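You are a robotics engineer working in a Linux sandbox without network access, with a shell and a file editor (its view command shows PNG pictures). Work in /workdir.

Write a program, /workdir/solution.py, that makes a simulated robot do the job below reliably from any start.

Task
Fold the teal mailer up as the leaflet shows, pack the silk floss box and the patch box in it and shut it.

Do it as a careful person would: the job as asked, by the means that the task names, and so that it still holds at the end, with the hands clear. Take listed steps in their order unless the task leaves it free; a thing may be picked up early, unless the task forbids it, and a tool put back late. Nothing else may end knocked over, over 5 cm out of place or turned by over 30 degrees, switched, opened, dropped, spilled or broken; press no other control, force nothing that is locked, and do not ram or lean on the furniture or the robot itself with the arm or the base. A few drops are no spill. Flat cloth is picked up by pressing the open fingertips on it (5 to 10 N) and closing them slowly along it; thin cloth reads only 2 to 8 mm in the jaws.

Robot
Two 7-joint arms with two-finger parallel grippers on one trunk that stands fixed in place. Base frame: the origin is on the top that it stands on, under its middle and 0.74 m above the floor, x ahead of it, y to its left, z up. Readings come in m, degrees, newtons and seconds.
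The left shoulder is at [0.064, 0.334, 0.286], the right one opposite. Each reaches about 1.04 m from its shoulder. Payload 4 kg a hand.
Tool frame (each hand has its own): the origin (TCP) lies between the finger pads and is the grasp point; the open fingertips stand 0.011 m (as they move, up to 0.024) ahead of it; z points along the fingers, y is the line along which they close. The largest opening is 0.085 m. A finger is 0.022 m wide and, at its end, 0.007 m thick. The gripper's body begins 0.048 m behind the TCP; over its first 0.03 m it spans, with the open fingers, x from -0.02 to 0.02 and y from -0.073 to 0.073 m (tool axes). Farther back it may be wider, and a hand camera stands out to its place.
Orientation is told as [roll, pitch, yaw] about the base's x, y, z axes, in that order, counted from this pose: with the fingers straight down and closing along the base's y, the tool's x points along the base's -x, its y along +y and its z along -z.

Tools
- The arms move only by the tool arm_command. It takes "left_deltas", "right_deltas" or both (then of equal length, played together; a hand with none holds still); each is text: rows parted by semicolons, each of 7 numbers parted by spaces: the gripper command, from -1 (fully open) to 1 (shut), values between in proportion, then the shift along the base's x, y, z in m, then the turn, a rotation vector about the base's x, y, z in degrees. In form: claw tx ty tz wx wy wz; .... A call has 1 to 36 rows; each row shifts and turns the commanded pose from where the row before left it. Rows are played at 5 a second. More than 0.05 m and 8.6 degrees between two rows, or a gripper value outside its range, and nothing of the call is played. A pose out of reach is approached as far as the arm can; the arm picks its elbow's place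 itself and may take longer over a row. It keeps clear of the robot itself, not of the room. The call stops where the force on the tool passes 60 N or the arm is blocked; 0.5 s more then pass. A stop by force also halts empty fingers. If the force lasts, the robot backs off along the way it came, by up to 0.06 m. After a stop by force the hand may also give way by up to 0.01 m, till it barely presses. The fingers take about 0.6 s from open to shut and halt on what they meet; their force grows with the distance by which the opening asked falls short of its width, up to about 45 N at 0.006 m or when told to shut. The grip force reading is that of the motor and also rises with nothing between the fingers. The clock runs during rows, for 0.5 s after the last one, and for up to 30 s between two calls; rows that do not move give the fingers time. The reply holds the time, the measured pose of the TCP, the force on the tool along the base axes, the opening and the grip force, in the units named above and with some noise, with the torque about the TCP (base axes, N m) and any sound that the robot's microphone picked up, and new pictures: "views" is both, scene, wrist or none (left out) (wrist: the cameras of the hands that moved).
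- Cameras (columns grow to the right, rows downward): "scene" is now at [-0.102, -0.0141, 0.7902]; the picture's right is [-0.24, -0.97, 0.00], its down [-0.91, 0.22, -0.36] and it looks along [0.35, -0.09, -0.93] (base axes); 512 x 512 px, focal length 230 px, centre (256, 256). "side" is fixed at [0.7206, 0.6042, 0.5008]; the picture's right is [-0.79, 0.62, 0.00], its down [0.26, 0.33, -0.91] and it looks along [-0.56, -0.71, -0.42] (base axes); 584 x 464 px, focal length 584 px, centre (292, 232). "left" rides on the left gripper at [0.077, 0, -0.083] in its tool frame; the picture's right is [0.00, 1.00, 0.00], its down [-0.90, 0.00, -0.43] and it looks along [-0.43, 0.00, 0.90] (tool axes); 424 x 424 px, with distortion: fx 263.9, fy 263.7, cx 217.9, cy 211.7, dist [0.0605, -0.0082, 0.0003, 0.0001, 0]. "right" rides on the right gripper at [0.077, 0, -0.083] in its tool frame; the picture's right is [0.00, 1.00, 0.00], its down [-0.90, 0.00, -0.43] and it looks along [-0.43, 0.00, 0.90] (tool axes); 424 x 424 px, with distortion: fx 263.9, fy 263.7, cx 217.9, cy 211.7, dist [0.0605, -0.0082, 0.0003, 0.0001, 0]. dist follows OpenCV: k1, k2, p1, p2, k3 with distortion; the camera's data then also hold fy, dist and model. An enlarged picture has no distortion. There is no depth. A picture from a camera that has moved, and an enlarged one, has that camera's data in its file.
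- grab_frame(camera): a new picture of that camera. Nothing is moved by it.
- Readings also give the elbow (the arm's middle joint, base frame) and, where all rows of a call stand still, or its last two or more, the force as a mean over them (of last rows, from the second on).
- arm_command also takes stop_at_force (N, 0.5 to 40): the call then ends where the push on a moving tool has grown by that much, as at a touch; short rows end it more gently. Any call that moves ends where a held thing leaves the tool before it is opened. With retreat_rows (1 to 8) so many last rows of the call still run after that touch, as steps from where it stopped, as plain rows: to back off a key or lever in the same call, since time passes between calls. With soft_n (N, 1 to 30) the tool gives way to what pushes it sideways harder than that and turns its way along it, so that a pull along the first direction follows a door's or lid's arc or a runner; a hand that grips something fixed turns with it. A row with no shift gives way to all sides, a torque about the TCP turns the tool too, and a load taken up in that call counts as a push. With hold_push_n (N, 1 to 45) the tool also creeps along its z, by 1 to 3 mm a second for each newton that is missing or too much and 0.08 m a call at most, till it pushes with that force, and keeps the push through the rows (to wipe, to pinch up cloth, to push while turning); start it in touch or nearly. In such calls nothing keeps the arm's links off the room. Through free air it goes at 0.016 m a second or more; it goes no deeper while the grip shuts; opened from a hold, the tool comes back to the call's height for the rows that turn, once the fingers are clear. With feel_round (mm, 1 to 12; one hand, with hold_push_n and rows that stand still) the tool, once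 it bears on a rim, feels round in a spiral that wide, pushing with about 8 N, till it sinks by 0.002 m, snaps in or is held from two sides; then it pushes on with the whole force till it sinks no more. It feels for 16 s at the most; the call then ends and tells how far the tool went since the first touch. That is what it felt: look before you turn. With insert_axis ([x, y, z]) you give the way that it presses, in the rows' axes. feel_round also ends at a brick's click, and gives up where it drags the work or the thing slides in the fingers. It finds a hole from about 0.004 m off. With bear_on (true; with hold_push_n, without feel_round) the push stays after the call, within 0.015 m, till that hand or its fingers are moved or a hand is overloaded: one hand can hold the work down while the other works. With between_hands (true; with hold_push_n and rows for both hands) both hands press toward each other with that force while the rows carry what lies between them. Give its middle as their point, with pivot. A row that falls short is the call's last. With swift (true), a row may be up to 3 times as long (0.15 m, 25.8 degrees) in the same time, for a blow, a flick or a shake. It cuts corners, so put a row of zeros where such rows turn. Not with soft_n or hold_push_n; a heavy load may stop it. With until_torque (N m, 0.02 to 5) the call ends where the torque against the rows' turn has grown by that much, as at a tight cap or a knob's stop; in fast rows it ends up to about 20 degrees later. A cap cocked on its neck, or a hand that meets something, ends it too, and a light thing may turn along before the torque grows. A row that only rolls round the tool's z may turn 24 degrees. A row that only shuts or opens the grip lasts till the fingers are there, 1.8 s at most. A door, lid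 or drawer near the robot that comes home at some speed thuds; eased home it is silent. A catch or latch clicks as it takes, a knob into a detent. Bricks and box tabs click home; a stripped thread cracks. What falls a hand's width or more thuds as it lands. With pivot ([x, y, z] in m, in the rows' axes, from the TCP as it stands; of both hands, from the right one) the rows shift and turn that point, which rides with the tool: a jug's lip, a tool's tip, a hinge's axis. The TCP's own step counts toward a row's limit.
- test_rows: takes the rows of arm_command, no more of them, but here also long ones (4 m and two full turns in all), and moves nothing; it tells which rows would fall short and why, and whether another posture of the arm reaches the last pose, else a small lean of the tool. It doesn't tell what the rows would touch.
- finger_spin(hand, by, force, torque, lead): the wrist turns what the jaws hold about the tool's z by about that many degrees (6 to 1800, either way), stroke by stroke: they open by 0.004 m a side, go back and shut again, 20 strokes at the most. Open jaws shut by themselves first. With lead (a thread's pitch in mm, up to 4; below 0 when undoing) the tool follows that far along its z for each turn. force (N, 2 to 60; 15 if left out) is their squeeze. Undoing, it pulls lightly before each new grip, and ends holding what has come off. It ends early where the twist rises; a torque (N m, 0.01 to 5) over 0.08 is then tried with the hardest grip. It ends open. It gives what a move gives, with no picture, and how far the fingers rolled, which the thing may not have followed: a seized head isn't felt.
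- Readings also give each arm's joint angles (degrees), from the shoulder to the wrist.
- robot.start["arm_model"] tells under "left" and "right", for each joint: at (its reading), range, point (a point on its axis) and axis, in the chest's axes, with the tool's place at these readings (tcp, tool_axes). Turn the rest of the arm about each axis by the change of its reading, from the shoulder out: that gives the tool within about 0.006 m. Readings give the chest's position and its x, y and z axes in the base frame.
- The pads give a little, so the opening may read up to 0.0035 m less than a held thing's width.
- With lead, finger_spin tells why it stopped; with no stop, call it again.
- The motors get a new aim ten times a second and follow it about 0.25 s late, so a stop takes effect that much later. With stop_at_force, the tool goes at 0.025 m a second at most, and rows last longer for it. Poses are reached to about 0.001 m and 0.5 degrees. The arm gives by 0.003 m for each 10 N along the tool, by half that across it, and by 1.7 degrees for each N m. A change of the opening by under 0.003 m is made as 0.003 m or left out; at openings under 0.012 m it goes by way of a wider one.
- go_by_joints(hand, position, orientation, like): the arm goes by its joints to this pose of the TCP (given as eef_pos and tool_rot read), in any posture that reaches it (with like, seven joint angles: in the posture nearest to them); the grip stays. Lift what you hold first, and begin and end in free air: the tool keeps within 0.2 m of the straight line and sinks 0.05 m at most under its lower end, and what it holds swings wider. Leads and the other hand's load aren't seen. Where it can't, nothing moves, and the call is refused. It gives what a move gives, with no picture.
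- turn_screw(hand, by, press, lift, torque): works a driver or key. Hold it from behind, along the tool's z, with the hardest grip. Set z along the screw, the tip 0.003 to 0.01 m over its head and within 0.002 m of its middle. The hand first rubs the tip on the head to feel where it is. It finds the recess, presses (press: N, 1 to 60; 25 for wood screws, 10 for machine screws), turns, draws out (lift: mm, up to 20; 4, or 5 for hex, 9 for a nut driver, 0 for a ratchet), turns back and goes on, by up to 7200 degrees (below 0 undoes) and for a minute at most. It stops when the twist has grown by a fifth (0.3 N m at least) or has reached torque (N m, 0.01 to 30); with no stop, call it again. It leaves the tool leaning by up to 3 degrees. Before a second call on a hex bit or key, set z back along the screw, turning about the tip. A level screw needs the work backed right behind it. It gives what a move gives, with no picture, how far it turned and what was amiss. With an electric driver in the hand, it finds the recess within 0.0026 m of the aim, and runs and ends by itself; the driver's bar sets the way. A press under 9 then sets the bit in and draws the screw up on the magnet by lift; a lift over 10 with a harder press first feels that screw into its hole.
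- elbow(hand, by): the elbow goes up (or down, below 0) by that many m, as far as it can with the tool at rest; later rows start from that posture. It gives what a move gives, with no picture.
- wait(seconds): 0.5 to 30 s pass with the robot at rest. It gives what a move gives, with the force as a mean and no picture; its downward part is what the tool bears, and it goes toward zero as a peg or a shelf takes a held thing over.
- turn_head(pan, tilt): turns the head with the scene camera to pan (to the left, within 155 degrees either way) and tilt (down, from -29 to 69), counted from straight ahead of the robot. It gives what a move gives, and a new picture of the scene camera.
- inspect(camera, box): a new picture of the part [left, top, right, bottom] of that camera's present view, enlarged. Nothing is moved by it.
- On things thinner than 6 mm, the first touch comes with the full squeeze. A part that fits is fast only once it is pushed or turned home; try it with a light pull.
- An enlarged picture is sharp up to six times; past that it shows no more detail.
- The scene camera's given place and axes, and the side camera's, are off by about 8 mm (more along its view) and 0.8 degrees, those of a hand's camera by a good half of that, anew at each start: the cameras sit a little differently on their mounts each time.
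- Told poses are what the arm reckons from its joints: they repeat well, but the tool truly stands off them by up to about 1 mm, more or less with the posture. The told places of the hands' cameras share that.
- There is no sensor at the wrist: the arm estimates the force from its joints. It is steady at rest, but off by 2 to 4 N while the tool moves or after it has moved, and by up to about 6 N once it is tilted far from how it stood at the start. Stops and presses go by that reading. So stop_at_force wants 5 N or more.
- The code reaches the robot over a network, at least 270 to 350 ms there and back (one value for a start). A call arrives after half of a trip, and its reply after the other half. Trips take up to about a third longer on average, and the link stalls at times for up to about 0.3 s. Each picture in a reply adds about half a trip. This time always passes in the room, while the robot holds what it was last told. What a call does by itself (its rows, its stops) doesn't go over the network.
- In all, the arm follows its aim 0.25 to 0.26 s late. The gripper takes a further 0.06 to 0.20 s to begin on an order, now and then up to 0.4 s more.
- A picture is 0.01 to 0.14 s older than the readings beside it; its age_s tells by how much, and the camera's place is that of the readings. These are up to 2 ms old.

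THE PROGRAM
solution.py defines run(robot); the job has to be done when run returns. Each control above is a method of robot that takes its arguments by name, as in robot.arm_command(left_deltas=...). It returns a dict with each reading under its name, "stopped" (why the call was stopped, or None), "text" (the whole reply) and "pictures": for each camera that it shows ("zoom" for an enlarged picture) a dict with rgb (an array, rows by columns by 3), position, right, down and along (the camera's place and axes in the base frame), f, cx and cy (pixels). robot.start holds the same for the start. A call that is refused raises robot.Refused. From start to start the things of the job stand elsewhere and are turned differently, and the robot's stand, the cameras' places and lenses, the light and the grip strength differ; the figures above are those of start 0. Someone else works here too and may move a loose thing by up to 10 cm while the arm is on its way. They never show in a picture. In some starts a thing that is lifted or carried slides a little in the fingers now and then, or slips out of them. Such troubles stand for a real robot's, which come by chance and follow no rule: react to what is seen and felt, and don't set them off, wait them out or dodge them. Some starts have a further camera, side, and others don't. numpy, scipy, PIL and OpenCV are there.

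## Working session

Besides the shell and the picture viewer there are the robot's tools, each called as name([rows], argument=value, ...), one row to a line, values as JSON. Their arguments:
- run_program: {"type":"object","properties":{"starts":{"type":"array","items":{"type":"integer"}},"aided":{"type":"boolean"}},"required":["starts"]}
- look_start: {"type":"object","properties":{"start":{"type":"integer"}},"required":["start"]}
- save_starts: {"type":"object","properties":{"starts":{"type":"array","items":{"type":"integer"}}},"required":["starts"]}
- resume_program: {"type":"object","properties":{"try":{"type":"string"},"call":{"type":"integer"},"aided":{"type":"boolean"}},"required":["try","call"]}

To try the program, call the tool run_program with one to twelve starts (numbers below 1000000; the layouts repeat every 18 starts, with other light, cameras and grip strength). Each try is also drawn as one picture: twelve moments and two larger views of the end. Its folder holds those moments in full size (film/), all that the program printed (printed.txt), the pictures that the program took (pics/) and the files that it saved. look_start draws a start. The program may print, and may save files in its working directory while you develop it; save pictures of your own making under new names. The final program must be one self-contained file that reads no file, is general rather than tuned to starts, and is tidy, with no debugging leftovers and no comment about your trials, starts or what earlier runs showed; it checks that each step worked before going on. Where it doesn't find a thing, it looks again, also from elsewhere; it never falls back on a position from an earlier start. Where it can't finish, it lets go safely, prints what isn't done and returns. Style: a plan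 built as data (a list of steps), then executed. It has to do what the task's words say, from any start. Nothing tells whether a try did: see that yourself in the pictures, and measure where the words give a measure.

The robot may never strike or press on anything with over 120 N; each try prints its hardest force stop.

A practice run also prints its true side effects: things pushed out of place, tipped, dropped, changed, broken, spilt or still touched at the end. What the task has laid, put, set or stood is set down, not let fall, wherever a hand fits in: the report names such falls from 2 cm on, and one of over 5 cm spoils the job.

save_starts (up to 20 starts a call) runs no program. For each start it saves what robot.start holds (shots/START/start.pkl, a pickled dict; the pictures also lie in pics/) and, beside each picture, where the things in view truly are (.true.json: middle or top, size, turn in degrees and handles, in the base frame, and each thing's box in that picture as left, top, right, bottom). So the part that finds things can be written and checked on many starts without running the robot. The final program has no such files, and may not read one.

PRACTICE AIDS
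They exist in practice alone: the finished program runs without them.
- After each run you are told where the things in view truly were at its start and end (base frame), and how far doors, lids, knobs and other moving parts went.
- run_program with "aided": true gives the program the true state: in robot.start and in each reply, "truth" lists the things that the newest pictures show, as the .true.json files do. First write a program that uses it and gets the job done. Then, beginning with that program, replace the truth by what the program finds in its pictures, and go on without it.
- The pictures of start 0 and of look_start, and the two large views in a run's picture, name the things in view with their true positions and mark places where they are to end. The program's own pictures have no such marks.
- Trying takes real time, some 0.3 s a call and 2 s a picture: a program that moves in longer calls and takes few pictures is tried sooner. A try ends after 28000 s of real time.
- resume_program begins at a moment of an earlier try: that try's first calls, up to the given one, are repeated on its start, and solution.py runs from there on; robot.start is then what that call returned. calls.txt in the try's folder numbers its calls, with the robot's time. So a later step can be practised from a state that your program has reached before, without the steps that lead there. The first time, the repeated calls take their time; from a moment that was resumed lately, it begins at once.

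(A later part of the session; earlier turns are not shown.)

```bash
cd /workdir && cat src/a_head.py src/b_model.py
```

```text
"""Fold the teal mailer as its leaflet shows, pack the two boxes in it and shut it.

Lengths are in metres and angles in degrees.  The mailer's own frame has its origin on the
table under the middle of its floor, x along its length and y from the front wall to the lid.
"""
import itertools
from collections import namedtuple

import cv2
import numpy as np
from scipy.optimize import least_squares
from scipy.spatial.distance import cdist
from scipy.spatial.transform import Rotation

# ---------------------------------------------------------------- geometry

X, Y, UP = np.eye(3)
LEVEL = np.zeros(3)


class Failure(Exception):
    """A step could not be carried out."""


def sin(angle):
    return np.sin(np.radians(angle))


def cos(angle):
    return np.cos(np.radians(angle))


def wrap(angle):
    return (angle + 180) % 360 - 180


def norm(v):
    return np.linalg.norm(v, axis=-1)


def unit(v):
    return np.asarray(v, float) / max(norm(v), 1e-12)


def cross(a, b):
    return np.array([a[1] * b[2] - a[2] * b[1], a[2] * b[0] - a[0] * b[2],
                     a[0] * b[1] - a[1] * b[0]])


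def flat(v):
    return np.asarray(v, float) * [1, 1, 0]


def heading(azimuth):
    return np.array([cos(azimuth), sin(azimuth), 0.0])


def azimuth_of(v):
    return np.degrees(np.arctan2(v[1], v[0]))


def turn(vector):
    """The matrix of a rotation vector."""
    return cv2.Rodrigues(np.radians(np.asarray(vector, float)))[0]


def turn_between(start, end):
    return Rotation.from_matrix(end @ start.T).as_rotvec(degrees=True)


def rod(start, end, radius):
    """Obstacles are rows of spheres (x, y, z, radius); these fill a rod with round ends."""
    count = int(norm(np.subtract(end, start)) / max(0.6 * radius, 0.008)) + 2
    return np.c_[np.linspace(start, end, count), np.full(count, radius)]


def joined(*obstacles):
    return np.vstack([np.zeros((0, 4)), *obstacles])


def clearance(some, others):
    gaps = cdist(some[:, :3], others[:, :3]) - some[:, 3:] - others[:, 3]
    return gaps.min(initial=1.0)


# ---------------------------------------------------------------- the mailer

CARD = 0.003                    # thickness
HALF_LENGTH, HALF_WIDTH = 0.0833, 0.0475        # of the floor, from crease to crease
WALL = 0.0568                   # height of a wall
EAR_X, EAR = 0.080, 0.0427      # where an ear's crease is, and its length
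TOP, INNER = 0.0068, 0.0538     # the strip on top of a side wall, and the inner wall
LID, TUCK = 0.0912, 0.050
WING_X, WING = 0.0723, 0.047
LID_Y = HALF_WIDTH + WALL
SIDES = (1, -1)

Panel = namedtuple("Panel", "parent crease outward outline")


def both_halves(half):
    return half + [(-x, y) for x, y in reversed(half)]


def cut_blank():
    """The panels as they lie in the flat blank, each after the one that it hangs on."""
    a, b = HALF_LENGTH, HALF_WIDTH
    top_x, inner_x, end_x = a + WALL, a + WALL + TOP, a + WALL + TOP + INNER
    tuck_y, end_y = LID_Y + LID, LID_Y + LID + TUCK
    ear = [(EAR_X, 0.0505), (0.119, 0.0505), (0.1227, 0.054), (0.1227, 0.0862),
           (0.098, 0.1005), (EAR_X, 0.1018)]
    wing = [(WING_X, 0.107), (0.0775, 0.1072), (0.088, 0.1115), (0.100, 0.121),
            (0.1105, 0.1325), (0.1193, 0.1455), (0.1193, 0.1715), (WING_X, 0.188)]
    panels = {
        "floor": (None, (0, 0), Y, both_halves([(a, -b), (a, b)])),
        "front": ("floor", (0, -b), -Y, both_halves(
            [(EAR_X, -b), (EAR_X, -0.1035), (0.0103, -0.1035), (0.0085, -0.0975),
             (0.004, -0.094)])),
        "back": ("floor", (0, b), Y, both_halves([(EAR_X, b), (EAR_X, LID_Y)])),
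        "lid": ("back", (0, LID_Y), Y, both_halves([(WING_X, LID_Y), (WING_X, tuck_y)])),
        "tuck": ("lid", (0, tuck_y), Y, both_halves(
            [(0.067, tuck_y), (0.067, 0.2255), (0.0655, 0.2332), (0.0611, 0.2396),
             (0.0547, 0.244), (0.047, end_y)]))}
    for s in SIDES:
        for name, parent, x, outline in (
                ("front ear", "front", EAR_X, [(x, -y) for x, y in ear]),
                ("back ear", "back", EAR_X, ear),
                ("wing", "lid", WING_X, wing),
                ("outer", "floor", a,
                 [(a, -0.0487), (top_x, -0.0487), (top_x, 0.0487), (a, 0.0487)]),
                ("top", ("outer", s), top_x,
                 [(top_x, -0.0445), (inner_x, -0.0445), (inner_x, 0.0445), (top_x, 0.0445)]),
                ("inner", ("top", s), inner_x,
                 [(inner_x, -0.044), (end_x, -0.0417), (end_x, 0.0417), (inner_x, 0.044)])):
            panels[name, s] = (parent, (s * x, 0), s * X, [(s * u, v) for u, v in outline])
    return {name: Panel(parent, np.r_[crease, CARD / 2], outward,
                        np.array([(u, v, CARD / 2) for u, v in outline]))
            for name, (parent, crease, outward, outline) in panels.items()}


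def fill(outline):
    """Small spheres along an outline and over the area inside it."""
    rim = joined(*(rod(a, b, 0.002) for a, b in zip(outline, np.roll(outline, -1, 0))))
    contour = np.float32(outline[:, :2] * 1000)
    grid = itertools.product(*(np.arange(v.min() + 0.007, v.max(), 0.012) for v in outline.T[:2]))
    return joined(rim, *([x, y, CARD / 2, 0.002] for x, y in grid
                         if cv2.pointPolygonTest(contour, (x * 1000, y * 1000), True) > 3))


PANELS = cut_blank()
PANEL_SPHERES = {name: fill(panel.outline) for name, panel in PANELS.items()}


class Mailer:
    """Where the mailer stands and how far each of its creases is folded."""

    def __init__(self, middle, yaw, folds=None):
        self.middle, self.yaw = flat(middle), wrap(yaw)
        self.folds = {**dict.fromkeys(PANELS, 0.0), **(folds or {})}
        self.axes = turn(yaw * UP)
        self.x, self.y = self.axes.T[:2]

    def at(self, x, y, z=0.0):
        return self.middle + self.axes @ [x, y, z]

    def folded(self, folds):
        return Mailer(self.middle, self.yaw, {**self.folds, **folds})

    def moved(self, middle, yaw):
        return Mailer(middle, yaw, self.folds)

    def placings(self):
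        """Per panel, the turn and shift that take it from the flat blank to the base frame."""
        placed = {None: (self.axes, self.middle)}
        for name, panel in PANELS.items():
            R, t = placed[panel.parent]
            fold = turn(cross(panel.outward, UP) * self.folds[name])
            placed[name] = (R @ fold, t + R @ (panel.crease - fold @ panel.crease))
        return placed

    def on(self, name, x, y, lift=0.0):
        """Where a point of the flat blank is now; lift is toward the panel's inner face."""
        R, t = self.placings()[name]
        return R @ [x, y, CARD / 2 + lift] + t

    def outlines(self):
        placed = self.placings()
        return {name: panel.outline @ placed[name][0].T + placed[name][1]
                for name, panel in PANELS.items()}

    def spheres(self, names=PANELS):
        """The raised parts of these panels, as obstacles."""
        placed = self.placings()
        cloud = joined(*(np.c_[PANEL_SPHERES[name][:, :3] @ placed[name][0].T + placed[name][1],
                               PANEL_SPHERES[name][:, 3]] for name in names))
        return cloud[cloud[:, 2] > 0.007]
```

```bash
cd /workdir && cat src/c_arms.py src/d_truth.py
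```

```text
# ---------------------------------------------------------------- arms and hands

HANDS = ("left", "right")
OTHER = {"left": "right", "right": "left"}
WIDEST = 0.085
PAD_WIDTH, PAD_THICKNESS = 0.022, 0.0047
UPPER_ARM, FOREARM, HAND_LENGTH = 0.4208, 0.3143, 0.3095
POINTING_DOWN = np.diag([-1.0, 1.0, -1.0])

# The post that carries the scene camera: its foot, its bracket and its pole.
POST = joined(rod((0, 0, 0), (0, 0, 0.03), 0.05), rod((-0.06, 0, 0.1), (0.045, 0, 0.1), 0.025),
              rod((-0.02, 0, 0.1), (-0.11, 0, 0.85), 0.028))
# Spheres (tool x, y, z, radius) round the gripper's body, its cameras and the wrist.
HAND_BODY = np.array(
    [(0, 0, -0.085, 0.039), (0, 0, -0.125, 0.044), (0, 0, -0.17, 0.047), (0, 0, -0.215, 0.047),
     (0, 0, -0.26, 0.047), (0, 0, -0.31, 0.06), (0.08, 0, -0.09, 0.024),
     (0.055, 0, -0.115, 0.018), (0.058, 0.028, -0.16, 0.022), (0.058, -0.028, -0.16, 0.022),
     (-0.043, 0, -0.105, 0.021), (0, 0.047, -0.068, 0.018), (0, -0.047, -0.068, 0.018),
     (0, 0.04, -0.09, 0.022), (0, -0.04, -0.09, 0.022)])

Pose = namedtuple("Pose", "p R gap")


def tip_reach(gap):
    """How far the fingertips stand ahead of the TCP at this opening."""
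    return np.sqrt(0.0575 ** 2 - (gap / 2 - 0.0055) ** 2) - 0.033


def attitude(camera, lean=LEVEL):
    """Tool axes: camera toward one level direction, wrist leaning by another (in degrees)."""
    x = unit(flat(camera))
    return turn(cross(UP, lean)) @ np.c_[x, cross(-UP, x), -UP]


def tip_at(point, R, gap=0.0, x=0.0, y=0.0):
    """The pose that puts the place (x, y) of the plane of the fingertips on a point."""
    return Pose(point - R @ [x, y, tip_reach(gap)], R, gap)


def tip_of(pose, x=0.0, y=0.0):
    return pose.p + pose.R @ [x, y, tip_reach(pose.gap)]


def tip_corners(R, gap=0.0):
    """The outer corners of the fingertips, from the point between them."""
    return np.array([R @ [i * PAD_WIDTH / 2, j * (gap / 2 + PAD_THICKNESS), 0]
                     for i in SIDES for j in SIDES])


def shifted(pose, by):
    return pose._replace(p=pose.p + by)


def hand_spheres(pose):
    reach = tip_reach(pose.gap)
    fingers = [(0, s * (pose.gap / 2 + out), reach - back, radius) for s in SIDES
               for out, back, radius in ((0.002, 0.011, 0.011), (0.006, 0.03, 0.013),
                                         (0.015, 0.052, 0.018))]
    spheres = np.vstack([fingers, HAND_BODY])
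    return np.c_[spheres[:, :3] @ pose.R.T + pose.p, spheres[:, 3]]


Posture = namedtuple("Posture", "elbow wrist slack zero_roll")


class Arm:
    """One arm, reckoned with its elbow up, and the pose that its hand was last sent to."""

    def __init__(self, start, side):
        model = start["arm_model"][side]
        points = np.array(model["point"]) @ np.array(start["chest axes"]) + start["chest position"]
        self.shoulder = np.r_[points[0, :2], points[1, 2]]
        self.sign = 1 if side == "left" else -1
        self.base = rod(flat(self.shoulder), self.shoulder, 0.052)
        self.pose = None

    def parked(self):
        return Pose(np.array([0.27, self.sign * 0.54, 0.27]), attitude(X), self.pose.gap)

    def posture(self, p, pointing):
        """Elbow and wrist for a hand, with the degrees left to the joints' ends."""
        wrist = p - HAND_LENGTH * pointing
        span = np.clip(norm(wrist - self.shoulder), 0.12, UPPER_ARM + FOREARM - 1e-3)
        along = unit(wrist - self.shoulder)
        ahead = (UPPER_ARM ** 2 - FOREARM ** 2 + span ** 2) / (2 * span)
        elbow = (self.shoulder + ahead * along
                 + np.sqrt(UPPER_ARM ** 2 - ahead ** 2) * unit(UP - along[2] * along))
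        forearm = unit(wrist - elbow)
        bend, cock = np.degrees(np.arccos(np.clip(
            [unit(elbow - self.shoulder) @ forearm, forearm @ pointing], -1, 1)))
        slack = min(145 - bend, bend - 20, 117 - cock, cock - 12,
                    300 * (norm(flat(wrist - self.shoulder)) - 0.12))
        return Posture(elbow, wrist, slack, unit(forearm - (forearm @ pointing) * pointing))

    def roll(self, pose):
        """The angle of the last joint."""
        zero, (camera, _, pointing) = self.posture(pose.p, pose.R[:, 2]).zero_roll, pose.R.T
        return np.degrees(np.arctan2(cross(zero, camera) @ pointing, zero @ camera))

    def slack(self, pose):
        return min(self.posture(pose.p, pose.R[:, 2]).slack, (170 - abs(self.roll(pose))) / 2)

    def links(self, pose):
        elbow, wrist = self.posture(pose.p, pose.R[:, 2])[:2]
        return joined(rod(self.shoulder, elbow, 0.07), rod(elbow, wrist, 0.055))

    def spheres(self, pose):
        return joined(self.base, self.links(pose), hand_spheres(pose))

    def room(self, pose, obstacles):
        """The least distance of hand and arm from the obstacles and from the arm's own base."""
        hand = hand_spheres(pose)
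        return min(clearance(joined(hand, self.links(pose)), obstacles), clearance(hand, self.base),
                   (hand[6:, 2] - hand[6:, 3]).min())

    def blend(self, start, end, rolls, swing=False):
        """Poses from start to end, straight or swinging round the base, rolling evenly."""
        angles = [azimuth_of(pose.p - self.shoulder) * swing for pose in (start, end)]
        (p0, z0), (p1, z1) = (np.array([pose.p - self.shoulder, pose.R[:, 2]]) @ turn(angle * UP)
                              for pose, angle in zip((start, end), angles))
        count = int(max(norm(end.p - start.p) / 0.04, abs(rolls[1] - rolls[0]) / 15,
                        abs(angles[1] - angles[0]) / 8, norm(z1 - z0) / 0.12)) + 1
        poses = []
        for k in np.arange(1, count) / count:
            swung = turn(np.interp(k, (0, 1), angles) * UP)
            p, z = self.shoulder + swung @ (p0 + k * (p1 - p0)), swung @ unit(z0 + k * (z1 - z0))
            x = turn(z * np.interp(k, (0, 1), rolls)) @ self.posture(p, z).zero_roll
            poses.append(Pose(p, np.c_[x, cross(z, x), z], end.gap))
        return poses + [end]


class Rig:
    """Moves both hands through lists of absolute poses and keeps what the robot reports."""

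    def __init__(self, robot):
        self.robot = robot
        self.reading = robot.start
        self.arms = {side: Arm(robot.start, side) for side in HANDS}
        self.furniture = joined()
        self.heard = ""
        for side, arm in self.arms.items():
            arm.pose = self.measured(side)

    def note(self, reply):
        self.reading = reply
        self.heard += reply["text"]
        return reply

    def measured(self, side):
        R = Rotation.from_euler("xyz", self.reading[side + "_tool_rot"], degrees=True).as_matrix()
        return Pose(np.array(self.reading[side + "_eef_pos"]), R @ POINTING_DOWN,
                    float(np.clip(self.reading[side + "_finger_gap"], 0, WIDEST)))

    def lag(self, side):
        """How far the hand is held off its commanded place: the arm's spring tells the load."""
        return self.measured(side).p - self.arms[side].pose.p

    def rows(self, side, path, step):
        pose, rows = self.arms[side].pose, []
        for goal in path:
            spin = turn_between(pose.R, goal.R)
            count = max(1, int(np.ceil(max(norm(goal.p - pose.p) / step, norm(spin) / 8.4) - 1e-6)))
            rows += [np.r_[1 - 2 * goal.gap / WIDEST, (goal.p - pose.p) / count,
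                           spin / count]] * count
            pose = goal
        rows = np.array(rows)
        rows[:, 1:4] = np.diff(np.cumsum(rows[:, 1:4], 0).round(4), axis=0, prepend=0)
        return rows

    def play(self, side, path, step=0.03, **options):
        """One attempt at a path, `step` metres a row; tells why it was stopped, if it was."""
        arm, rows = self.arms[side], self.rows(side, path, step)
        for first in range(0, len(rows), 36):
            text = "; ".join(" ".join(f"{v:.5f}" for v in row) for row in rows[first:first + 36])
            reply = self.note(self.robot.arm_command(
                **{side + "_deltas": text}, views="none", **options))
            if reply["stopped"]:
                break
        short = "out of reach" in reply["text"] and norm(self.measured(side).p - path[-1].p) > 0.004
        if reply["stopped"] or short:
            arm.pose = self.measured(side)._replace(gap=path[-1].gap)
            return reply["stopped"] or "out of reach"
        arm.pose = path[-1]._replace(p=arm.pose.p + rows[:, 1:4].sum(0))
        return None

    def move(self, side, path, step=0.03):
        stopped = self.play(side, path, step)
        if stopped:
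            raise Failure(f"the {side} hand was stopped: {stopped}")

    def withdraw(self, side, by, gap=None, step=0.02):
        """Back the hand off from where it is; letting go of something may stop it once or twice."""
        pose = self.arms[side].pose
        goal = Pose(self.measured(side).p + by, pose.R, pose.gap if gap is None else gap)
        for _ in range(3):
            if not self.play(side, [goal], step):
                return

    def obstacles(self, side, *things, alone=False):
        other = self.arms[OTHER[side]]
        return joined(POST, self.furniture, other.spheres(other.parked() if alone else other.pose),
                      *things)

    def fits(self, side, poses, *things, room=0.008, alone=False):
        """Whether the arm can take these poses; `alone` reckons with the other one parked."""
        arm = self.arms[side]
        if any(arm.slack(pose) < 2 for pose in poses):
            return False
        obstacles = self.obstacles(side, *things, alone=alone)
        return all(arm.room(pose, obstacles) > room for pose in poses)

    def routes(self, side, goal):
        """Ways to a pose: straight, then ever higher and wider arches."""
        arm = self.arms[side]
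        start = arm.pose._replace(gap=goal.gap)
        roll = arm.roll(start)
        roll += 360 * round((arm.sign * self.reading[side + "_joint angles"][6] - roll) / 360)
        rolls = (roll, arm.roll(goal))
        yield arm.blend(start, goal, rolls)
        for height, bulge, swing in itertools.product(
                (0.12, 0.2, 0.28), (0, 0.08, 0.16), (False, True)):
            a, b = (shifted(pose, max(0, height - pose.p[2]) * UP) for pose in (start, goal))
            turns = (roll + wrap(arm.roll(a) - roll), rolls[1] + wrap(arm.roll(b) - rolls[1]))
            over = arm.blend(a, b, turns, swing)
            over = [shifted(pose, bulge * sin(180 * (i + 1) / len(over)) * X)
                    for i, pose in enumerate(over)]
            yield (arm.blend(start, a, (roll, turns[0])) + over
                   + arm.blend(b, goal, (turns[1], rolls[1])))

    def travel(self, side, goal, *things):
        """Go through free air to a pose, clear of the robot, the furniture and the given things."""
        arm, obstacles = self.arms[side], self.obstacles(side, *things)

        def margin(pose):
            return min(arm.room(pose, obstacles), arm.slack(pose) / 450)

        ends = [(pose.p, margin(pose) - 0.002) for pose in (arm.pose._replace(gap=goal.gap), goal)]
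        best = (-np.inf, None)
        for route in self.routes(side, goal):
            merit = np.inf
            for pose in route:
                wanted = min(0.025, *(had + 0.1 * norm(pose.p - p) for p, had in ends))
                merit = min(merit, margin(pose) - wanted)
                if merit <= best[0]:
                    break
            best = max(best, (merit, route), key=lambda entry: entry[0])
            if merit >= 0:
                break
        if best[0] < 0: print('TIGHT',side,round(best[0],4),arm.pose.p,goal.p) #DBG
        if best[0] < -0.02:
            print('NOWAY',side,arm.pose.p,arm.pose.R[:,2].round(2),goal.p,goal.R[:,2].round(2),[(round(arm.room(p,obstacles)*1e3),round(arm.slack(p))) for p in best[1]]) #DBG
            raise Failure(f"no free way for the {side} hand")
        self.move(side, best[1], 0.048)

    def park(self, side, *things):
        arm = self.arms[side]
        if norm(arm.pose.p - arm.parked().p) > 0.03:
            self.travel(side, arm.parked(), *things)


import builtins
np.set_printoptions(precision=4, suppress=True, linewidth=200)
_log=open('log.txt','w')
def print(*a): builtins.print(*a,file=_log,flush=True)
TRUE={'front wall':'front','back wall':'back','lid':'lid','tuck flap':'tuck'}
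for _s,_n in((1,'right'),(-1,'left')):
    for _a,_b in(('front ear','front ear'),('back ear','back ear'),('outer wall','outer'),('wall top','top'),('inner wall','inner'),('lid wing','wing')): TRUE[_n+' '+_a]=(_b,_s)
def short(k): return k if isinstance(k,str) else ''.join(w[0] for w in k[0].split())+'+-'[k[1]<0]
class Spy:
    """wraps the robot: keeps the truth, logs odd replies"""
    def __init__(s,robot):
        s._r=robot; s.T={}; s.start=robot.start; s.Refused=robot.Refused; s.seen={}; s.n=0; s.time=0; s.take(robot.start); s.cams=dict(robot.start.get('pictures') or {})
    def take(s,r):
        s.time=r.get('time',s.time)
        for x in r.get('truth') or []: k=x['name'].replace('teal mailer ',''); s.T[k]=x; s.seen[k]=s.n
    def __getattr__(s,k):
        f=getattr(s._r,k)
        def g(**kw):
            r=f(**kw); s.n+=1; s.take(r)
            if k=='grab_frame': s.cams.update(r['pictures'])
            if k in('arm_command','go_by_joints'):
                ex=[l[:170] for l in r['text'].split('\n') if l and not l.startswith(('left_','right_','time','chest','head')) and 'joints allow' not in l and 'as was asked' not in l]
                if ex: print('   !',s.n,ex)
            return r
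        return g
    def mailer(s):
        m=s.T['teal mailer']
        return Mailer(m['centre'],m['yaw'],{v:s.T[k]['now'] for k,v in TRUE.items() if k in s.T})
    def text(s):
        m=s.T['teal mailer']
        return ' '.join('%s=%.0f%s'%(short(v),s.T[k]['now'],'?'*(s.seen[k]<s.n)) for k,v in TRUE.items() if k in s.T and abs(s.T[k]['now'])>1.5)+' | %s %.0f %s'%(m['centre'],m['yaw'],m['tilt'] or '')
    def zoom(s,cam,p,size=0.3):
        if cam not in s.cams: s.grab_frame(camera=cam)
        c=s.cams[cam]
        d=np.array(p)-c['position']; z=d@c['along']; u=c['cx']+c['f']*(d@c['right'])/z; v=c['cy']+c['f']*(d@c['down'])/z; r=c['f']*size/2/z
        H,W=c['rgb'].shape[:2]
        return s.inspect(camera=cam,box=[int(max(0,u-r)),int(max(0,v-r)),int(min(W,u+r)),int(min(H,v+r))])
def dbg(job,tag,side=None):
    r=job.rig; e=''
    if side:
        a=r.arms[side]; e='lag %s gap %.4f slack %.0f room %.3f'%((job.mailer.axes.T@r.lag(side)*1e3).round(1),r.reading[side+'_finger_gap'],a.slack(a.pose),a.room(a.pose,r.obstacles(side)))
    print('[%d %.0fs] %s:'%(job.robot.n,job.robot.time,tag),job.robot.text(),e)
class Job:
    def __init__(s,robot):
        s.robot=Spy(robot); s.rig=Rig(s.robot); s.boxes={}
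        if 'teal mailer' not in s.robot.T: s.robot.grab_frame(camera='scene')
        s.mailer=s.robot.mailer()
    def look(s,*a,**k):
        s.mailer=s.robot.mailer(); return s.mailer
    def things(s): return s.mailer.spheres()
```

```bash
cd /workdir && cat src/e_skill.py src/e_wall.py src/f_carry.py src/g_front.py dev/e6.py
```

```text
# ---------------------------------------------------------------- holding and folding flaps

Flap = namedtuple("Flap", "crease outward length")      # crease: a point on it, on the table


def bring(job, goals):
    """Take the hands to their poses, each as soon as the other one is out of its way."""
    rig, things = job.rig, job.things()
    order = sorted(goals, key=lambda side: not rig.fits(side, [goals[side]], room=0.004))
    if not rig.fits(order[0], [goals[order[0]]], room=0.004):
        rig.park(OTHER[order[0]], things)
    for side in order:
        rig.travel(side, goals[side], things)


def swept(rig, side, path, count=6):
    """What an arm passes through on a path, as obstacles."""
    picks = np.unique(np.linspace(0, len(path) - 1, count).round().astype(int))
    return joined(*(rig.arms[side].spheres(path[i]) for i in picks))


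def standing(point, R, gap=0.0):
    """The pose in which the lowest corner of the fingertips is at a point's height."""
    return tip_at(point - tip_corners(R, gap)[:, 2].min() * UP, R, gap)


def find_hold(job, side, spots, things, gap=0.0):
    """A pose in which this hand can press one of the spots down, or None."""
    arm, obstacles = job.rig.arms[side], joined(POST, job.rig.furniture, things)
    best = (-np.inf, None)
    for amount in (0, 10, 18, 26, 35):
        if best[0] > 0.012 - amount * 3e-4:
            break
        azimuths = np.linspace(0, 360, 1 + int(amount * 0.7), endpoint=False)
        for azimuth, spot, camera in itertools.product(azimuths, spots, (90, -90, 0, 180)):
            R = attitude(heading(job.mailer.yaw + camera), amount * heading(azimuth))
            pose = standing(spot, R, gap)
            if spot[0] < job.table_edge - 0.01 and arm.slack(pose) > 4:
                room = min(arm.room(pose, obstacles), 0.012)
                if room > 0.002:
                    best = max(best, (room - amount * 3e-4, pose), key=lambda entry: entry[0])
    return best[1]


def pair_up(job, paths, spots, states):
    """A path that one hand can follow while the other one holds: (hand, path, hold) or None."""
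    rig = job.rig
    panels = joined(*(state.spheres() for state in states))
    for path in paths:
        for side in sorted(HANDS, key=lambda side: -rig.arms[side].sign * (path[0].p - spots[0])[1]):
            rolls = [rig.arms[side].roll(pose) for pose in path]
            if np.ptp(rolls) < 200 and rig.fits(side, path, room=0.003, alone=True):
                hold = find_hold(job, OTHER[side], spots, joined(panels, swept(rig, side, path)))
                if hold:
                    return side, path, hold
    return None


def with_holder(job, paths, spots, states):
    """Pick a path that one hand can follow while the other holds; bring both there and press."""
    rig = job.rig
    found = pair_up(job, paths, spots, states)
    if not found:
        raise Failure("the hands cannot both reach the mailer")
    side, path, hold = found
    print('hold',side,job.mailer.axes.T@(tip_of(hold)-job.mailer.middle),hold.R[:,2].round(2),hold.R[:,0].round(1),path[0].R[:,2].round(2)) #DBG
    bring(job, {OTHER[side]: shifted(hold, 0.03 * UP), side: path[0]})
    rig.move(OTHER[side], [shifted(hold, 0.006 * UP)])
    rig.move(OTHER[side], [shifted(hold, -0.009 * UP)] * 2, 0.005)
    return side, path


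def flap_pose(flap, across, up, lean, aside):
    """The shut hand with the lower edge of its side that faces the crease at (across, up)."""
    R = turn(cross(UP, flap.outward) * lean) @ attitude(flap.outward, aside)
    low = PAD_THICKNESS * sin(norm(aside))
    return tip_at(flap.crease + across * flap.outward + (up + low) * UP, R, x=-PAD_WIDTH / 2)


def asides(flap):
    """Leans along the crease, which may bring a flap within reach."""
    along = cross(UP, flap.outward)
    return [amount * along * (1 if along[0] > 0 else -1) for amount in (0, 12, 24, -12, 34)]


def flick_path(flap, angle, preload, aside):
    """The fingertips bear on the edge of a flat flap and take it up by friction."""
    path = [flap_pose(flap, flap.length + 0.012, up, 0, aside) for up in (0.03, -0.0005)]
    for t in np.linspace(0, angle, int(angle / 5) + 1):
        path.append(flap_pose(flap, (flap.length - preload) * cos(t),
                              (flap.length - 0.55 * preload) * sin(t) - 0.001 * cos(t),
                              min(t, 15), aside))
    return path + [shifted(path[-1], 0.025 * (cos(angle) * flap.outward + sin(angle) * UP))]


def flick(job, side, path, flap, preload):
    """Raise a flat flap so far that it stays off the table when it springs back."""
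    rig = job.rig
    rig.move(side, path[1:2], 0.01)
    rig.move(side, path[2:3] * 2, 0.005)
    error = rig.lag(side) @ flap.outward - 0.9 * preload
    dbg(job,'edge err %.4f'%error,side) #DBG
    path = [shifted(pose, error * flap.outward) for pose in path]
    rig.move(side, path[2:-1], 0.01)
    dbg(job,'flicked',side) #DBG
    rig.withdraw(side, path[-1].p - path[-2].p)


def bearing_pose(flap, edge, angle, depth, lean, aside):
    """The shut hand behind a panel that stands at an angle, its tip so far in from the edge.

    `edge` is (across, up) of that edge on the panel's outer face, from the flap's crease."""
    slope = max(angle, 90 - lean)
    across, up = (edge - depth * np.array([cos(slope), sin(slope)])
                  + PAD_WIDTH * max(0, -sin(angle + lean)) * np.array([sin(angle), -cos(angle)]))
    return flap_pose(flap, across, max(up, 0.0005 + PAD_WIDTH * sin(lean)), lean, aside)


def from_outside(flap, path):
    return [shifted(path[0], 0.02 * flap.outward + up * UP) for up in (0.04, 0)] + path


def sweep_path(flap, start, end, aside, lean=25):
    """Push a raised flap up and over."""
    return from_outside(flap, [
        bearing_pose(flap, np.array([flap.length * cos(t) + CARD / 2 * sin(t),
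                                     flap.length * sin(t) + CARD / 2 * (1 - cos(t))]),
                     t, 0.013, lean, aside)
        for t in np.linspace(start, end, int((end - start) / 8) + 2)])


def let_go(job, side):
    job.rig.withdraw(side, 0.04 * UP)


# ---------------------------------------------------------------- the back wall

BACK_WALL_PLACES = [Mailer([0.167, -s * 0.138, 0], s * 55 - 90) for s in SIDES]


def tuck_flap(mailer):
    return Flap(mailer.at(0, LID_Y + LID), mailer.y, TUCK)


def back_wall_flick(job):
    mailer, flap = job.mailer, tuck_flap(job.mailer)
    return ((flick_path(flap, 60, 0.011, aside) for aside in asides(flap)),
            [mailer.at(0, y, CARD) for y in (0.15, 0.12, 0.17)], [mailer])


def lid_swing_path(mailer, aside, lean=25):
    """Swing lid and back wall up by the tuck flap; the tip slides outward, or the lid buckles."""
    flap, path = Flap(mailer.at(0, HALF_WIDTH), mailer.y, WALL), []
    for t in (0, 5, 10, *range(15, 126, 10)):
        give = min(t, 13)
        folds = {"back": mailer.folds["back"] * (1 - t / 125) + t, "lid": mailer.folds["lid"] + give,
                 "tuck": max(mailer.folds["tuck"], 20) + 0.7 * give}
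        edge = mailer.folded(folds).on("tuck", 0, LID_Y + LID + TUCK, -CARD / 2) - flap.crease
        path.append(bearing_pose(flap, np.array([edge @ mailer.y, edge[2]]), sum(folds.values()),
                                 np.interp(t, (0, 10, 125), (0.012, 0.028, 0.014)), lean, aside))
    return from_outside(flap, path)


def back_wall_sweep(job):
    mailer = job.mailer
    flap, far = Flap(mailer.at(0, HALF_WIDTH), mailer.y, WALL), np.sign(mailer.x[0])
    return ((lid_swing_path(mailer, aside) for aside in asides(flap)),
            [mailer.at(far * x, y, CARD) for x, y in ((0.12, -0.03), (0.17, -0.025), (0.13, 0),
                                                      (0.175, 0))],
            [mailer.folded({"back": angle}) for angle in (20, 90, 105, 120, 135, 150)])


def back_wall_has_room(job):
    rig, mailer = job.rig, job.mailer
    fixed = joined(POST, rig.furniture, *(arm.base for arm in rig.arms.values()))
    swing = joined(*(mailer.folded({"back": angle}).spheres() for angle in range(10, 151, 10)))
    return (clearance(swing, fixed) > 0.004
            and max(outline[:, 0].max() for outline in mailer.outlines().values()) < 0.38
            and pair_up(job, *back_wall_flick(job)) and pair_up(job, *back_wall_sweep(job)))


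# ---------------------------------------------------------------- drawing the mailer by its lid

TUCK_END = LID_Y + LID + TUCK
SIDE_PLACES = {s: Mailer([0.19, -s * 0.03, 0], 90 - s * 30) for s in SIDES}


def pinch_pose(mailer, name, x, y, facing, gap, slant=0):
    """The hand astride a panel, from its free edge, with the fingertips at its point (x, y)."""
    R = mailer.placings()[name][0]
    normal, inward = facing * R[:, 2], -turn(slant * R[:, 2]) @ R @ PANELS[name].outward
    return tip_at(mailer.on(name, x, y), np.c_[cross(normal, inward), normal, inward], gap)


def mailer_room(job, mailer):
    """How well the mailer keeps off the robot and the furniture."""
    rig = job.rig
    reach = max(outline[:, 0].max() for outline in mailer.outlines().values())
    return min(clearance(mailer.spheres(), joined(POST, *(arm.base for arm in rig.arms.values()))),
               0.385 - reach)


def mailer_route(job, goal):
    """Places on the way to a goal, for the mailer to pass the post as widely as it can."""
    mailer, spin = job.mailer, wrap(goal.yaw - job.mailer.yaw)
    way = goal.middle - mailer.middle
    shares = np.linspace(0, 1, int(max(abs(spin) / 8, norm(way) / 0.02)) + 3)
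    routes = [[mailer.moved(mailer.middle + k ** delay * way + bulge * sin(180 * k) * X,
                            mailer.yaw + k * spin) for k in shares]
              for delay in (1, 2, 4) for bulge in (0, 0.02, -0.02)]
    return max(routes, key=lambda route: min(0.015, *(mailer_room(job, m) for m in route[1:-1])))


def draw_to(job, goal):
    """Take the standing lid by its tuck flap and slide the mailer to a place."""
    rig, route = job.rig, mailer_route(job, goal)
    busy = sorted(HANDS, key=lambda side: norm(rig.arms[side].pose.p - job.mailer.middle))
    for side, facing in itertools.product(busy, SIDES):
        path = [pinch_pose(mailer, "tuck", 0, TUCK_END - 0.025, facing, 0) for mailer in route]
        before, after = (pinch_pose(mailer, "tuck", 0, TUCK_END - 0.025, facing, 0.05)
                         for mailer in (route[0], route[-1]))
        above = shifted(before, -0.05 * before.R[:, 2])
        rolls = [rig.arms[side].roll(pose) for pose in path]
        if abs(np.diff(rolls)).max() < 90 and rig.fits(side, [above] + path, alone=True):
            print('draw',side,round(min(mailer_room(job,m) for m in route),3)) #DBG
            bring(job, {side: above})
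            rig.park(OTHER[side], job.things())
            rig.move(side, [before, path[0], path[0], path[0]])
            rig.move(side, path, 0.015)
            rig.withdraw(side, after.p - path[-1].p, after.gap)
            rig.withdraw(side, -0.05 * after.R[:, 2])
            job.mailer = route[-1]
            return
    raise Failure("no hand can draw the mailer to its place")


# ---------------------------------------------------------------- the front wall and the ears

def front_flap(mailer, x):
    return Flap(mailer.at(x, -HALF_WIDTH), -mailer.y, 0.056)


def front_wall_flick(job, x):
    mailer, flap = job.mailer, front_flap(job.mailer, x)
    return ((flick_path(flap, 60, 0.011, aside) for aside in asides(flap)),
            [mailer.at(x + dx, y, CARD) for dx in (0, 0.012, -0.012) for y in (0.0, 0.015)], [mailer])


def front_wall_sweep(job, end):
    mailer = job.mailer
    return ((sweep_path(flap, mailer.folds["front"], end, aside)
             for flap in (front_flap(mailer, x) for x in (0.03, -0.03)) for aside in asides(flap)),
            [mailer.at(s * x, 0, CARD) for x in (0.125, 0.17) for s in SIDES],
            [mailer.folded({"front": angle}) for angle in (60, 90, 120, 150)])


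def ear_path(mailer, wall, s, lean, end):
    """The shut fingertips push an ear round, till it nearly lies against its wall."""
    name, y = (wall + " ear", s), (HALF_WIDTH + 0.028) * (1 if wall == "back" else -1)
    R = attitude(-mailer.y + s * mailer.x, lean)
    fingers = np.vstack([tip_corners(R) - back * R[:, 2] for back in (0, 0.017)])
    path = []
    for t in np.linspace(mailer.folds[name], end, 14):
        now = mailer.folded({name: t})
        inward = now.placings()[name][0][:, 2]
        first = fingers[np.argmax(fingers @ inward)]
        touch = now.on(name, s * (EAR_X + 0.029), y, -CARD / 2)
        path.append(tip_at(touch - (first @ inward) * inward, R))
    return path


def run(robot):
    job=Job(robot); rig=job.rig; job.table_edge=0.28
    m=job.look(); dbg(job,'rest')
    side,path=with_holder(job,*back_wall_sweep(job))
    n=len(path)
    for k in range(1,n,3):
        rig.move(side,path[k:k+3],0.025); dbg(job,'sweep',side)
    rig.move(side,path[-2:5:-1],0.04); m=job.look(); dbg(job,'rest')
    flap=Flap(m.at(0,HALF_WIDTH),m.y,WALL)
    path=next(p for p in (sweep_path(flap,m.folds['back']-5,150,a,35) for a in asides(flap)) if rig.fits(side,p,room=0.003))
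    rig.travel(side,path[1],job.things()); n=len(path)
    for k in range(2,n,2):
        rig.move(side,path[k:k+2],0.008); dbg(job,'sweep',side)
    job.robot.zoom('side',m.at(0,0,0.05),0.5)
    rig.move(side,path[-2:0:-1],0.02); let_go(job,OTHER[side]); dbg(job,'rest')
    job.robot.zoom('side',m.at(0,0,0.05),0.5)
```

```bash
cd /workdir && cat src/e_push.py dev/mock.py dev/t_push.py show.py; ls runs | tail -5
```

```text
# ---------------------------------------------------------------- sliding the flat blank

BALANCE = np.array([0.0, 0.055, 0.0])       # where the flat blank's weight acts
GYRATION = 0.125                            # mean lever of its friction on the table
FREE_STRIP = (-0.07, 0.36)                  # depths of the table that the blank may cover
DRAG_YIELD = 0.55                           # how much of a pressed fingertip's way it follows
# Places on the right half of the rim where a fingertip can push: x, y, the inward direction
# and how far from it the push may point without slipping.
PUSH_PLACES = (
    (0.03, -0.1035, 90, 18), (0.06, -0.1035, 90, 18), (0.085, -0.1015, 90, 15),
    (0.1227, -0.068, 180, 18), (0.1227, -0.0487, 135, 45), (0.16, -0.0434, 90, 18),
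    (0.183, -0.0424, 90, 18), (0.2007, -0.024, 180, 15), (0.2007, 0.024, 180, 15),
    (0.183, 0.0424, 270, 18), (0.16, 0.0434, 270, 18), (0.1227, 0.0487, 225, 45),
    (0.1227, 0.068, 180, 15), (0.1193, 0.158, 180, 12), (0.10, 0.178, 251, 18),
    (0.067, 0.215, 180, 18), (0.03, 0.2455, 270, 18), (0.0, 0.2455, 270, 18))
Push = namedtuple("Push", "point inward direction length shift spin")


def blank_pushes():
    """Every push, with the shift of the balance point and the spin that follow from it."""
    pushes = []
    for (x, y, inward, spread), s in itertools.product(PUSH_PLACES, SIDES):
        point, mirror = np.array([s * x, y, 0.0]), [s, 1, 1]
        for slant in np.linspace(-spread, spread, 3 if spread < 30 else 7):
            force = heading(inward + slant) * mirror
            rate = cross(point - BALANCE, force)[2] / GYRATION ** 2
            velocity = force + rate * cross(UP, point - BALANCE)
            for length in (0.015, 0.03, 0.05, 0.08, 0.12, 0.17):
                spin = np.degrees(rate * length / norm(velocity))
                if length < 0.09 or abs(spin) > 170 * length:
                    shift = turn(spin / 2 * UP) @ force * length / norm(velocity)
                    pushes.append(Push(point, heading(inward) * mirror, unit(velocity), length,
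                                       shift * np.sinc(spin / 360), spin))
    for azimuth, length in itertools.product(range(0, 360, 15), (0.015, 0.03, 0.05, 0.075)):
        way = heading(azimuth)
        pushes.append(Push(BALANCE, None, way, length / DRAG_YIELD, length * way, 0.0))
    return pushes


def after_push(mailer, push, share=1.0):
    yaw = mailer.yaw + share * push.spin
    shift = (turn((share - 1) * push.spin / 2 * UP) @ push.shift * share
             * np.sinc(share * push.spin / 360) / np.sinc(push.spin / 360))
    return mailer.moved(mailer.at(*(BALANCE + shift)) - turn(yaw * UP) @ BALANCE, yaw)


def distance_left(places, yaws, goal):
    """How far poses of the blank (balance point as a complex number, yaw) are from a goal."""
    return np.hypot(abs(places - complex(*goal.at(*BALANCE)[:2])), 0.0035 * wrap(yaws - goal.yaw))


def ranked_pushes(mailer, goal):
    """The pushes, best first, each judged together with the best one that could follow it."""
    pushes = blank_pushes()
    shifts = np.array([complex(*push.shift[:2]) for push in pushes])
    spins = np.array([push.spin for push in pushes])
    points = np.array([complex(*(push.point - BALANCE)[:2]) for push in pushes])
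    rim = (np.vstack([panel.outline for panel in PANELS.values()]) - BALANCE) @ [1, 1j, 0]

    def outside(places, yaws):
        depths = (places[:, None] + np.exp(1j * np.radians(yaws))[:, None] * rim).real
        return (np.maximum(FREE_STRIP[0] - depths.min(1), 0)
                + np.maximum(depths.max(1) - FREE_STRIP[1], 0))

    place, facing = complex(*mailer.at(*BALANCE)[:2]), complex(*mailer.x[:2])
    places, yaws = place + shifts * facing, mailer.yaw + spins
    facings = np.exp(1j * np.radians(yaws))[:, None]
    behind_post = ((places[:, None] + facings * points).real < 0.11) & (spins != 0)
    second = (distance_left(places[:, None] + facings * shifts, yaws[:, None] + spins, goal)
              + behind_post).min(1)
    first = distance_left(places, yaws, goal)
    cost = (np.minimum(first, 0.5 * first + 0.5 * second + 0.006) + 0.15 * abs(spins) * 0.0035
            + 2 * np.maximum(outside(places, yaws),
                             0.5 * outside((place + places) / 2, mailer.yaw + spins / 2)))
    return [pushes[i] for i in np.argsort(cost)
            if pushes[i].inward is None or mailer.at(*pushes[i].point)[0] > 0.09][:200]


def leans_to_try(amounts=(18, 32)):
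    return [LEVEL] + [amount * heading(azimuth) for amount in amounts
                      for azimuth in (0, 45, -45, 90, -90, 135, -135)]


def pushing_path(mailer, push, facing, lean):
    """A shut hand comes down beside the rim, then goes along with the blank that it pushes."""
    path = []
    for share in np.linspace(0, 1, int(push.length / 0.03) + 2):
        now = after_push(mailer, push, share)
        inward = now.axes @ push.inward
        R = attitude(facing * inward, lean)
        corners = tip_corners(R)
        drop = corners[:, 2].min()
        lead = (corners[corners[:, 2] < drop + 0.0025] @ inward).max()
        path.append(tip_at(now.at(*push.point) - lead * inward - drop * UP, R))
    beside = shifted(path[0], -0.022 * mailer.axes @ push.inward)
    return [shifted(beside, 0.04 * UP), beside] + path


def dragging_path(mailer, push, facing, lean):
    """A shut hand presses on the blank, ahead of the post, and draws it along."""
    way = mailer.axes @ push.direction * push.length
    spots = [mailer.at(x, y, CARD) - 0.2 * way
             for x in (-0.075, -0.04, 0, 0.04, 0.075) for y in np.arange(-0.06, 0.16, 0.03)]
    spot = min(spots, key=lambda p: norm(p + way / 2 - [0.18, 0, 0]))
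    down = standing(spot, attitude(facing * Y + 0.5 * X, lean))
    return [shifted(down, by) for by in (0.04 * UP, 0.004 * UP, -0.004 * UP, way - 0.004 * UP)]


def push_once(job, goal):
    rig, mailer, things = job.rig, job.mailer, job.things()
    busy = sorted(HANDS, key=lambda side: norm(rig.arms[side].pose.p - mailer.middle))
    for push in ranked_pushes(mailer, goal):
        make_path = dragging_path if push.inward is None else pushing_path
        for lean, side, facing in itertools.product(leans_to_try(), busy, SIDES):
            path = make_path(mailer, push, facing, lean)
            rolls = [rig.arms[side].roll(pose) for pose in path]
            if np.ptp(rolls) < 120 and rig.fits(side, path, things, room=0.012, alone=True):
                rig.park(OTHER[side], things)
                rig.travel(side, path[0], things)
                rig.move(side, path[1:], 0.012)
                job.mailer = after_push(mailer, push)
                rig.withdraw(side, 0.05 * UP - 0.004 * job.mailer.axes @ push.direction)
                print('PUSH',side,push.inward is None,*push.point[:2],*push.direction[:2].round(3),round(push.length,3),*lean[:2].round(),*mailer.middle[:2],mailer.yaw,*job.mailer.middle[:2].round(3),round(job.mailer.yaw)) #DBG
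                return
    raise Failure("no hand can push the blank")


def slide_blank(job, goals, is_placed):
    """Push the flat blank about till it lies where it can be worked on."""
    mailer = job.look()
    goal = min(goals, key=lambda goal: distance_left(
        complex(*mailer.at(*BALANCE)[:2]), mailer.yaw, goal))
    for _ in range(20):
        dbg(job,'slide') #DBG
        if is_placed(job):
            return
        push_once(job, goal)
        job.look()
    raise Failure("the blank did not come to its place")


import pickle,glob,json,numpy as np
from scipy.spatial.transform import Rotation as Rot
class Mock:
    class Refused(Exception): pass
    def __init__(s,n):
        s.start=pickle.load(open(f'/workdir/shots/{n}/start.pkl','rb')); T={}
        for f in glob.glob(f'/workdir/shots/{n}/pics/*.true.json'):
            for t in json.load(open(f))['things']: T[t['name']]=t
        s.start['truth']=list(T.values()); s.r=dict(s.start); s.r['text']=''; s.r['truth']=[]; s.hook=None
    def arm_command(s,views=None,**k):
        for h in('left','right'):
            if h+'_deltas' not in k: continue
            a=np.array([[float(v) for v in r.split()] for r in k[h+'_deltas'].split(';')])
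            assert len(a)<=36 and np.linalg.norm(a[:,1:4],axis=1).max()<=0.05 and np.linalg.norm(a[:,4:],axis=1).max()<=8.6 and abs(a[:,0]).max()<=1
            for r in a:
                s.r[h+'_eef_pos']=s.r[h+'_eef_pos']+r[1:4]; s.r[h+'_finger_gap']=(1-r[0])*0.0425
                s.r[h+'_tool_rot']=(Rot.from_rotvec(r[4:],degrees=True)*Rot.from_euler('xyz',s.r[h+'_tool_rot'],degrees=True)).as_euler('xyz',degrees=True)
                if s.hook: s.hook(h)
            s.r['time']+=0.2*len(a)+0.85
        return dict(s.r)
    def inspect(s,**k): return dict(s.r)
    def grab_frame(s,**k): return dict(s.r)
def audit(job,m,G):
    rig=job.rig; worst={'slack':(99,),'room':(99,)}
    def pose(h): return G['Pose'](np.array(m.r[h+'_eef_pos']),Rot.from_euler('xyz',m.r[h+'_tool_rot'],degrees=True).as_matrix()@G['POINTING_DOWN'],m.r[h+'_finger_gap'])
    def hook(h):
        a=rig.arms[h]; p=pose(h); j=list(m.r[h+'_joint angles']); j[6]=a.sign*a.roll(p); m.r[h+'_joint angles']=j
        worst['slack']=min(worst['slack'],(round(a.slack(p),1),h,job.robot.n,tuple(p.p.round(3).tolist())))
        worst['room']=min(worst['room'],(round(float(a.room(p,rig.obstacles(h))),3),h,job.robot.n,tuple(p.p.round(3).tolist())))
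    m.hook=hook
    def report():
        r=str(worst).replace('np.float64',''); worst.update(slack=(99,),room=(99,)); return r
    return report
import sys,time,os,glob; sys.path.insert(0,'/workdir/dev'); os.chdir('/tmp')
from mock import *
for f in sorted(glob.glob('/workdir/src/*.py')): exec(open(f).read())
for n in eval(sys.argv[1]):
    m=Mock(n); job=Job(m); rep=audit(job,m,globals()); cnt=[0]; t=time.time(); job.table_edge=0.28
    for h in HANDS: job.rig.arms[h].pose=job.rig.arms[h].pose._replace(gap=0)
    def look():
        cnt[0]+=1; q=job.mailer; job.mailer=q.moved(q.middle+np.random.randn(3)*0.006,q.yaw+np.random.randn()*3); return job.mailer
    job.look=look
    try: slide_blank(job,BACK_WALL_PLACES,back_wall_has_room); r='ok'
    except Failure as e: r=e
    builtins.print(n,r,cnt[0]-1,job.mailer.middle[:2].round(3),round(wrap(job.mailer.yaw+90)),'sim %.0f cpu %.0f'%(m.r['time'],time.time()-t),rep())
import cv2,numpy as np,glob,sys
# usage: show.py [run] pattern  cols size [indices]
a=sys.argv[1:]
run=sorted(glob.glob('runs/*'))[-1] if a[0]=='-' else glob.glob('runs/%s*'%a[0])[0]
fs=sorted(glob.glob(run+'/'+a[1])); cols=int(a[2]); S=int(a[3])
if len(a)>4: fs=eval('fs[%s]'%a[4]) if ':' in a[4] else [fs[int(i)] for i in a[4].split(',')]
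ims=[]
for f in fs:
    im=cv2.imread(f); h,w=im.shape[:2]
    if not ims: H=int(S*h/w)
    im=cv2.resize(im,(S,H),interpolation=cv2.INTER_AREA if S<w else cv2.INTER_CUBIC)
    im=(255*(im/255.)**0.75).astype(np.uint8)
    cv2.putText(im,f.split('/')[-1][:-4],(4,14),0,0.5,(0,255,255),1); ims.append(im)
while len(ims)%cols: ims.append(ims[0]*0)
cv2.imwrite('v/a.png',np.vstack([np.hstack(ims[i:i+cols]) for i in range(0,len(ims),cols)]))
print(len(fs))
026_start4
027_start9
028_start9
029_start9
030_start9
```

resume_program(try="030_start9", call=40, aided=true)

```text
start 9: the program crashed; ended at 134 s after 18 calls; force stops 0; side effects: none; picture: runs/031_start9/film.png
truly, at the start (base frame, m): teal mailer middle [0.107, 0.148, 0.002], turned -175.0 degrees; silk floss box middle [0.166, -0.272, 0.008], turned -117.0 degrees; teal mailer inside top [0.107, 0.144, 0.003], turned -175.0 degrees; patch box middle [0.184, 0.39, 0.008], turned -107.0 degrees; teal mailer left inner wall middle [0.281, 0.162, 0.002], turned to -0.0 degrees (shut 90.0, open 0.0); teal mailer left wall top middle [0.25, 0.159, 0.002], turned to -0.0 degrees (shut 90.0, open 0.0); teal mailer left back ear middle [0.213, 0.082, 0.002], turned to 0.0 degrees (shut 90.0, open 0.0); teal mailer left outer wall middle [0.219, 0.157, 0.002], turned to -0.0 degrees (shut 90.0, open 0.0); teal mailer left lid wing middle [0.211, 0.006, 0.002], turned to 0.0 degrees (shut 90.0, open 0.0); teal mailer left front ear middle [0.201, 0.23, 0.002], turned to -0.0 degrees (shut 90.0, open 0.0); teal mailer back wall middle [0.113, 0.072, 0.002], turned to -0.0 degrees (shut 90.0, open 0.0)
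truly, at the end (base frame, m): teal mailer middle [0.179, 0.027, 0.002], turned 116.0 degrees; silk floss box middle [0.166, -0.272, 0.008], turned -117.0 degrees; teal mailer inside top [0.175, 0.025, 0.003], turned 116.0 degrees; patch box middle [0.184, 0.39, 0.008], turned -107.0 degrees; teal mailer front wall middle [0.245, 0.059, 0.012], turned to 21.6 degrees (shut 90.0, open 0.0); teal mailer back wall middle [0.129, 0.002, 0.029], turned to 72.9 degrees (shut 90.0, open 0.0); teal mailer right outer wall middle [0.129, 0.127, 0.002], turned to 0.1 degrees (shut 90.0, open 0.0); teal mailer right back ear middle [0.084, 0.092, 0.027], turned to -0.9 degrees (shut 90.0, open 0.0); teal mailer right front ear middle [0.199, 0.149, 0.012], turned to 0.3 degrees (shut 90.0, open 0.0); teal mailer right lid wing middle [0.069, 0.075, 0.1], turned to 0.4 degrees (shut 90.0, open 0.0); teal mailer lid middle [0.11, -0.008, 0.1], turned to 0.9 degrees (shut 90.0, open 0.0); teal mailer right wall top middle [0.115, 0.156, 0.002], turned to 0.0 degrees (shut 90.0, open 0.0); teal mailer right inner wall middle [0.101, 0.183, 0.002], turned to 0.0 degrees (shut 90.0, open 0.0); teal mailer tuck flap middle [0.103, -0.011, 0.168], turned to 27.9 degrees (shut 90.0, open 0.0); teal mailer left front ear middle [0.289, -0.031, 0.012], turned to 0.6 degrees (shut 90.0, open 0.0); teal mailer left back ear middle [0.174, -0.088, 0.027], turned to -0.9 degrees (shut 90.0, open 0.0)
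truly, parts that move: teal mailer left inner wall turns from 90 (shut) to 0 (open) degrees: -0 at the start, -0 to 1 on the way, 0.5 at the end; teal mailer left wall top turns from 90 (shut) to 0 (open) degrees: -0 at the start, -0.8 to -0 on the way, -0.5 at the end; teal mailer left back ear turns from 90 (shut) to 0 (open) degrees: 0 at the start, -7.5 to 0.4 on the way, -0.9 at the end; teal mailer left outer wall turns from 90 (shut) to 0 (open) degrees: -0 at the start, -0.3 to 0.4 on the way, 0.2 at the end; teal mailer left lid wing turns from 90 (shut) to 0 (open) degrees: 0 at the start, 0 to 0.4 on the way, 0.3 at the end; teal mailer left front ear turns from 90 (shut) to 0 (open) degrees: -0 at the start, -0 to 0.7 on the way, 0.6 at the end; teal mailer back wall turns from 90 (shut) to 0 (open) degrees: -0 at the start, -0 to 140.2 on the way, 72.9 at the end; teal mailer lid turns from 90 (shut) to 0 (open) degrees: 0 at the start, 0 to 13.9 on the way, 0.9 at the end
Traceback (most recent call last):
  File "solution.py", line 928, in run
    side,path=with_holder(job,*front_wall_sweep(job,170)); n=len(path)
              ~~~~~~~~~~~^^^^^^^^^^^^^^^^^^^^^^^^^^^^^^^^
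  File "solution.py", line 716, in with_holder
    bring(job, {OTHER[side]: shifted(hold, 0.03 * UP), side: path[0]})
    ~~~~~^^^^^^^^^^^^^^^^^^^^^^^^^^^^^^^^^^^^^^^^^^^^^^^^^^^^^^^^^^^^^
  File "solution.py", line 662, in bring
    rig.travel(side, goals[side], things)
    ~~~~~~~~~~^^^^^^^^^^^^^^^^^^^^^^^^^^^
  File "solution.py", line 450, in travel
    raise Failure(f"no free way for the {side} hand")
<run_path>.Failure: no free way for the right hand
```

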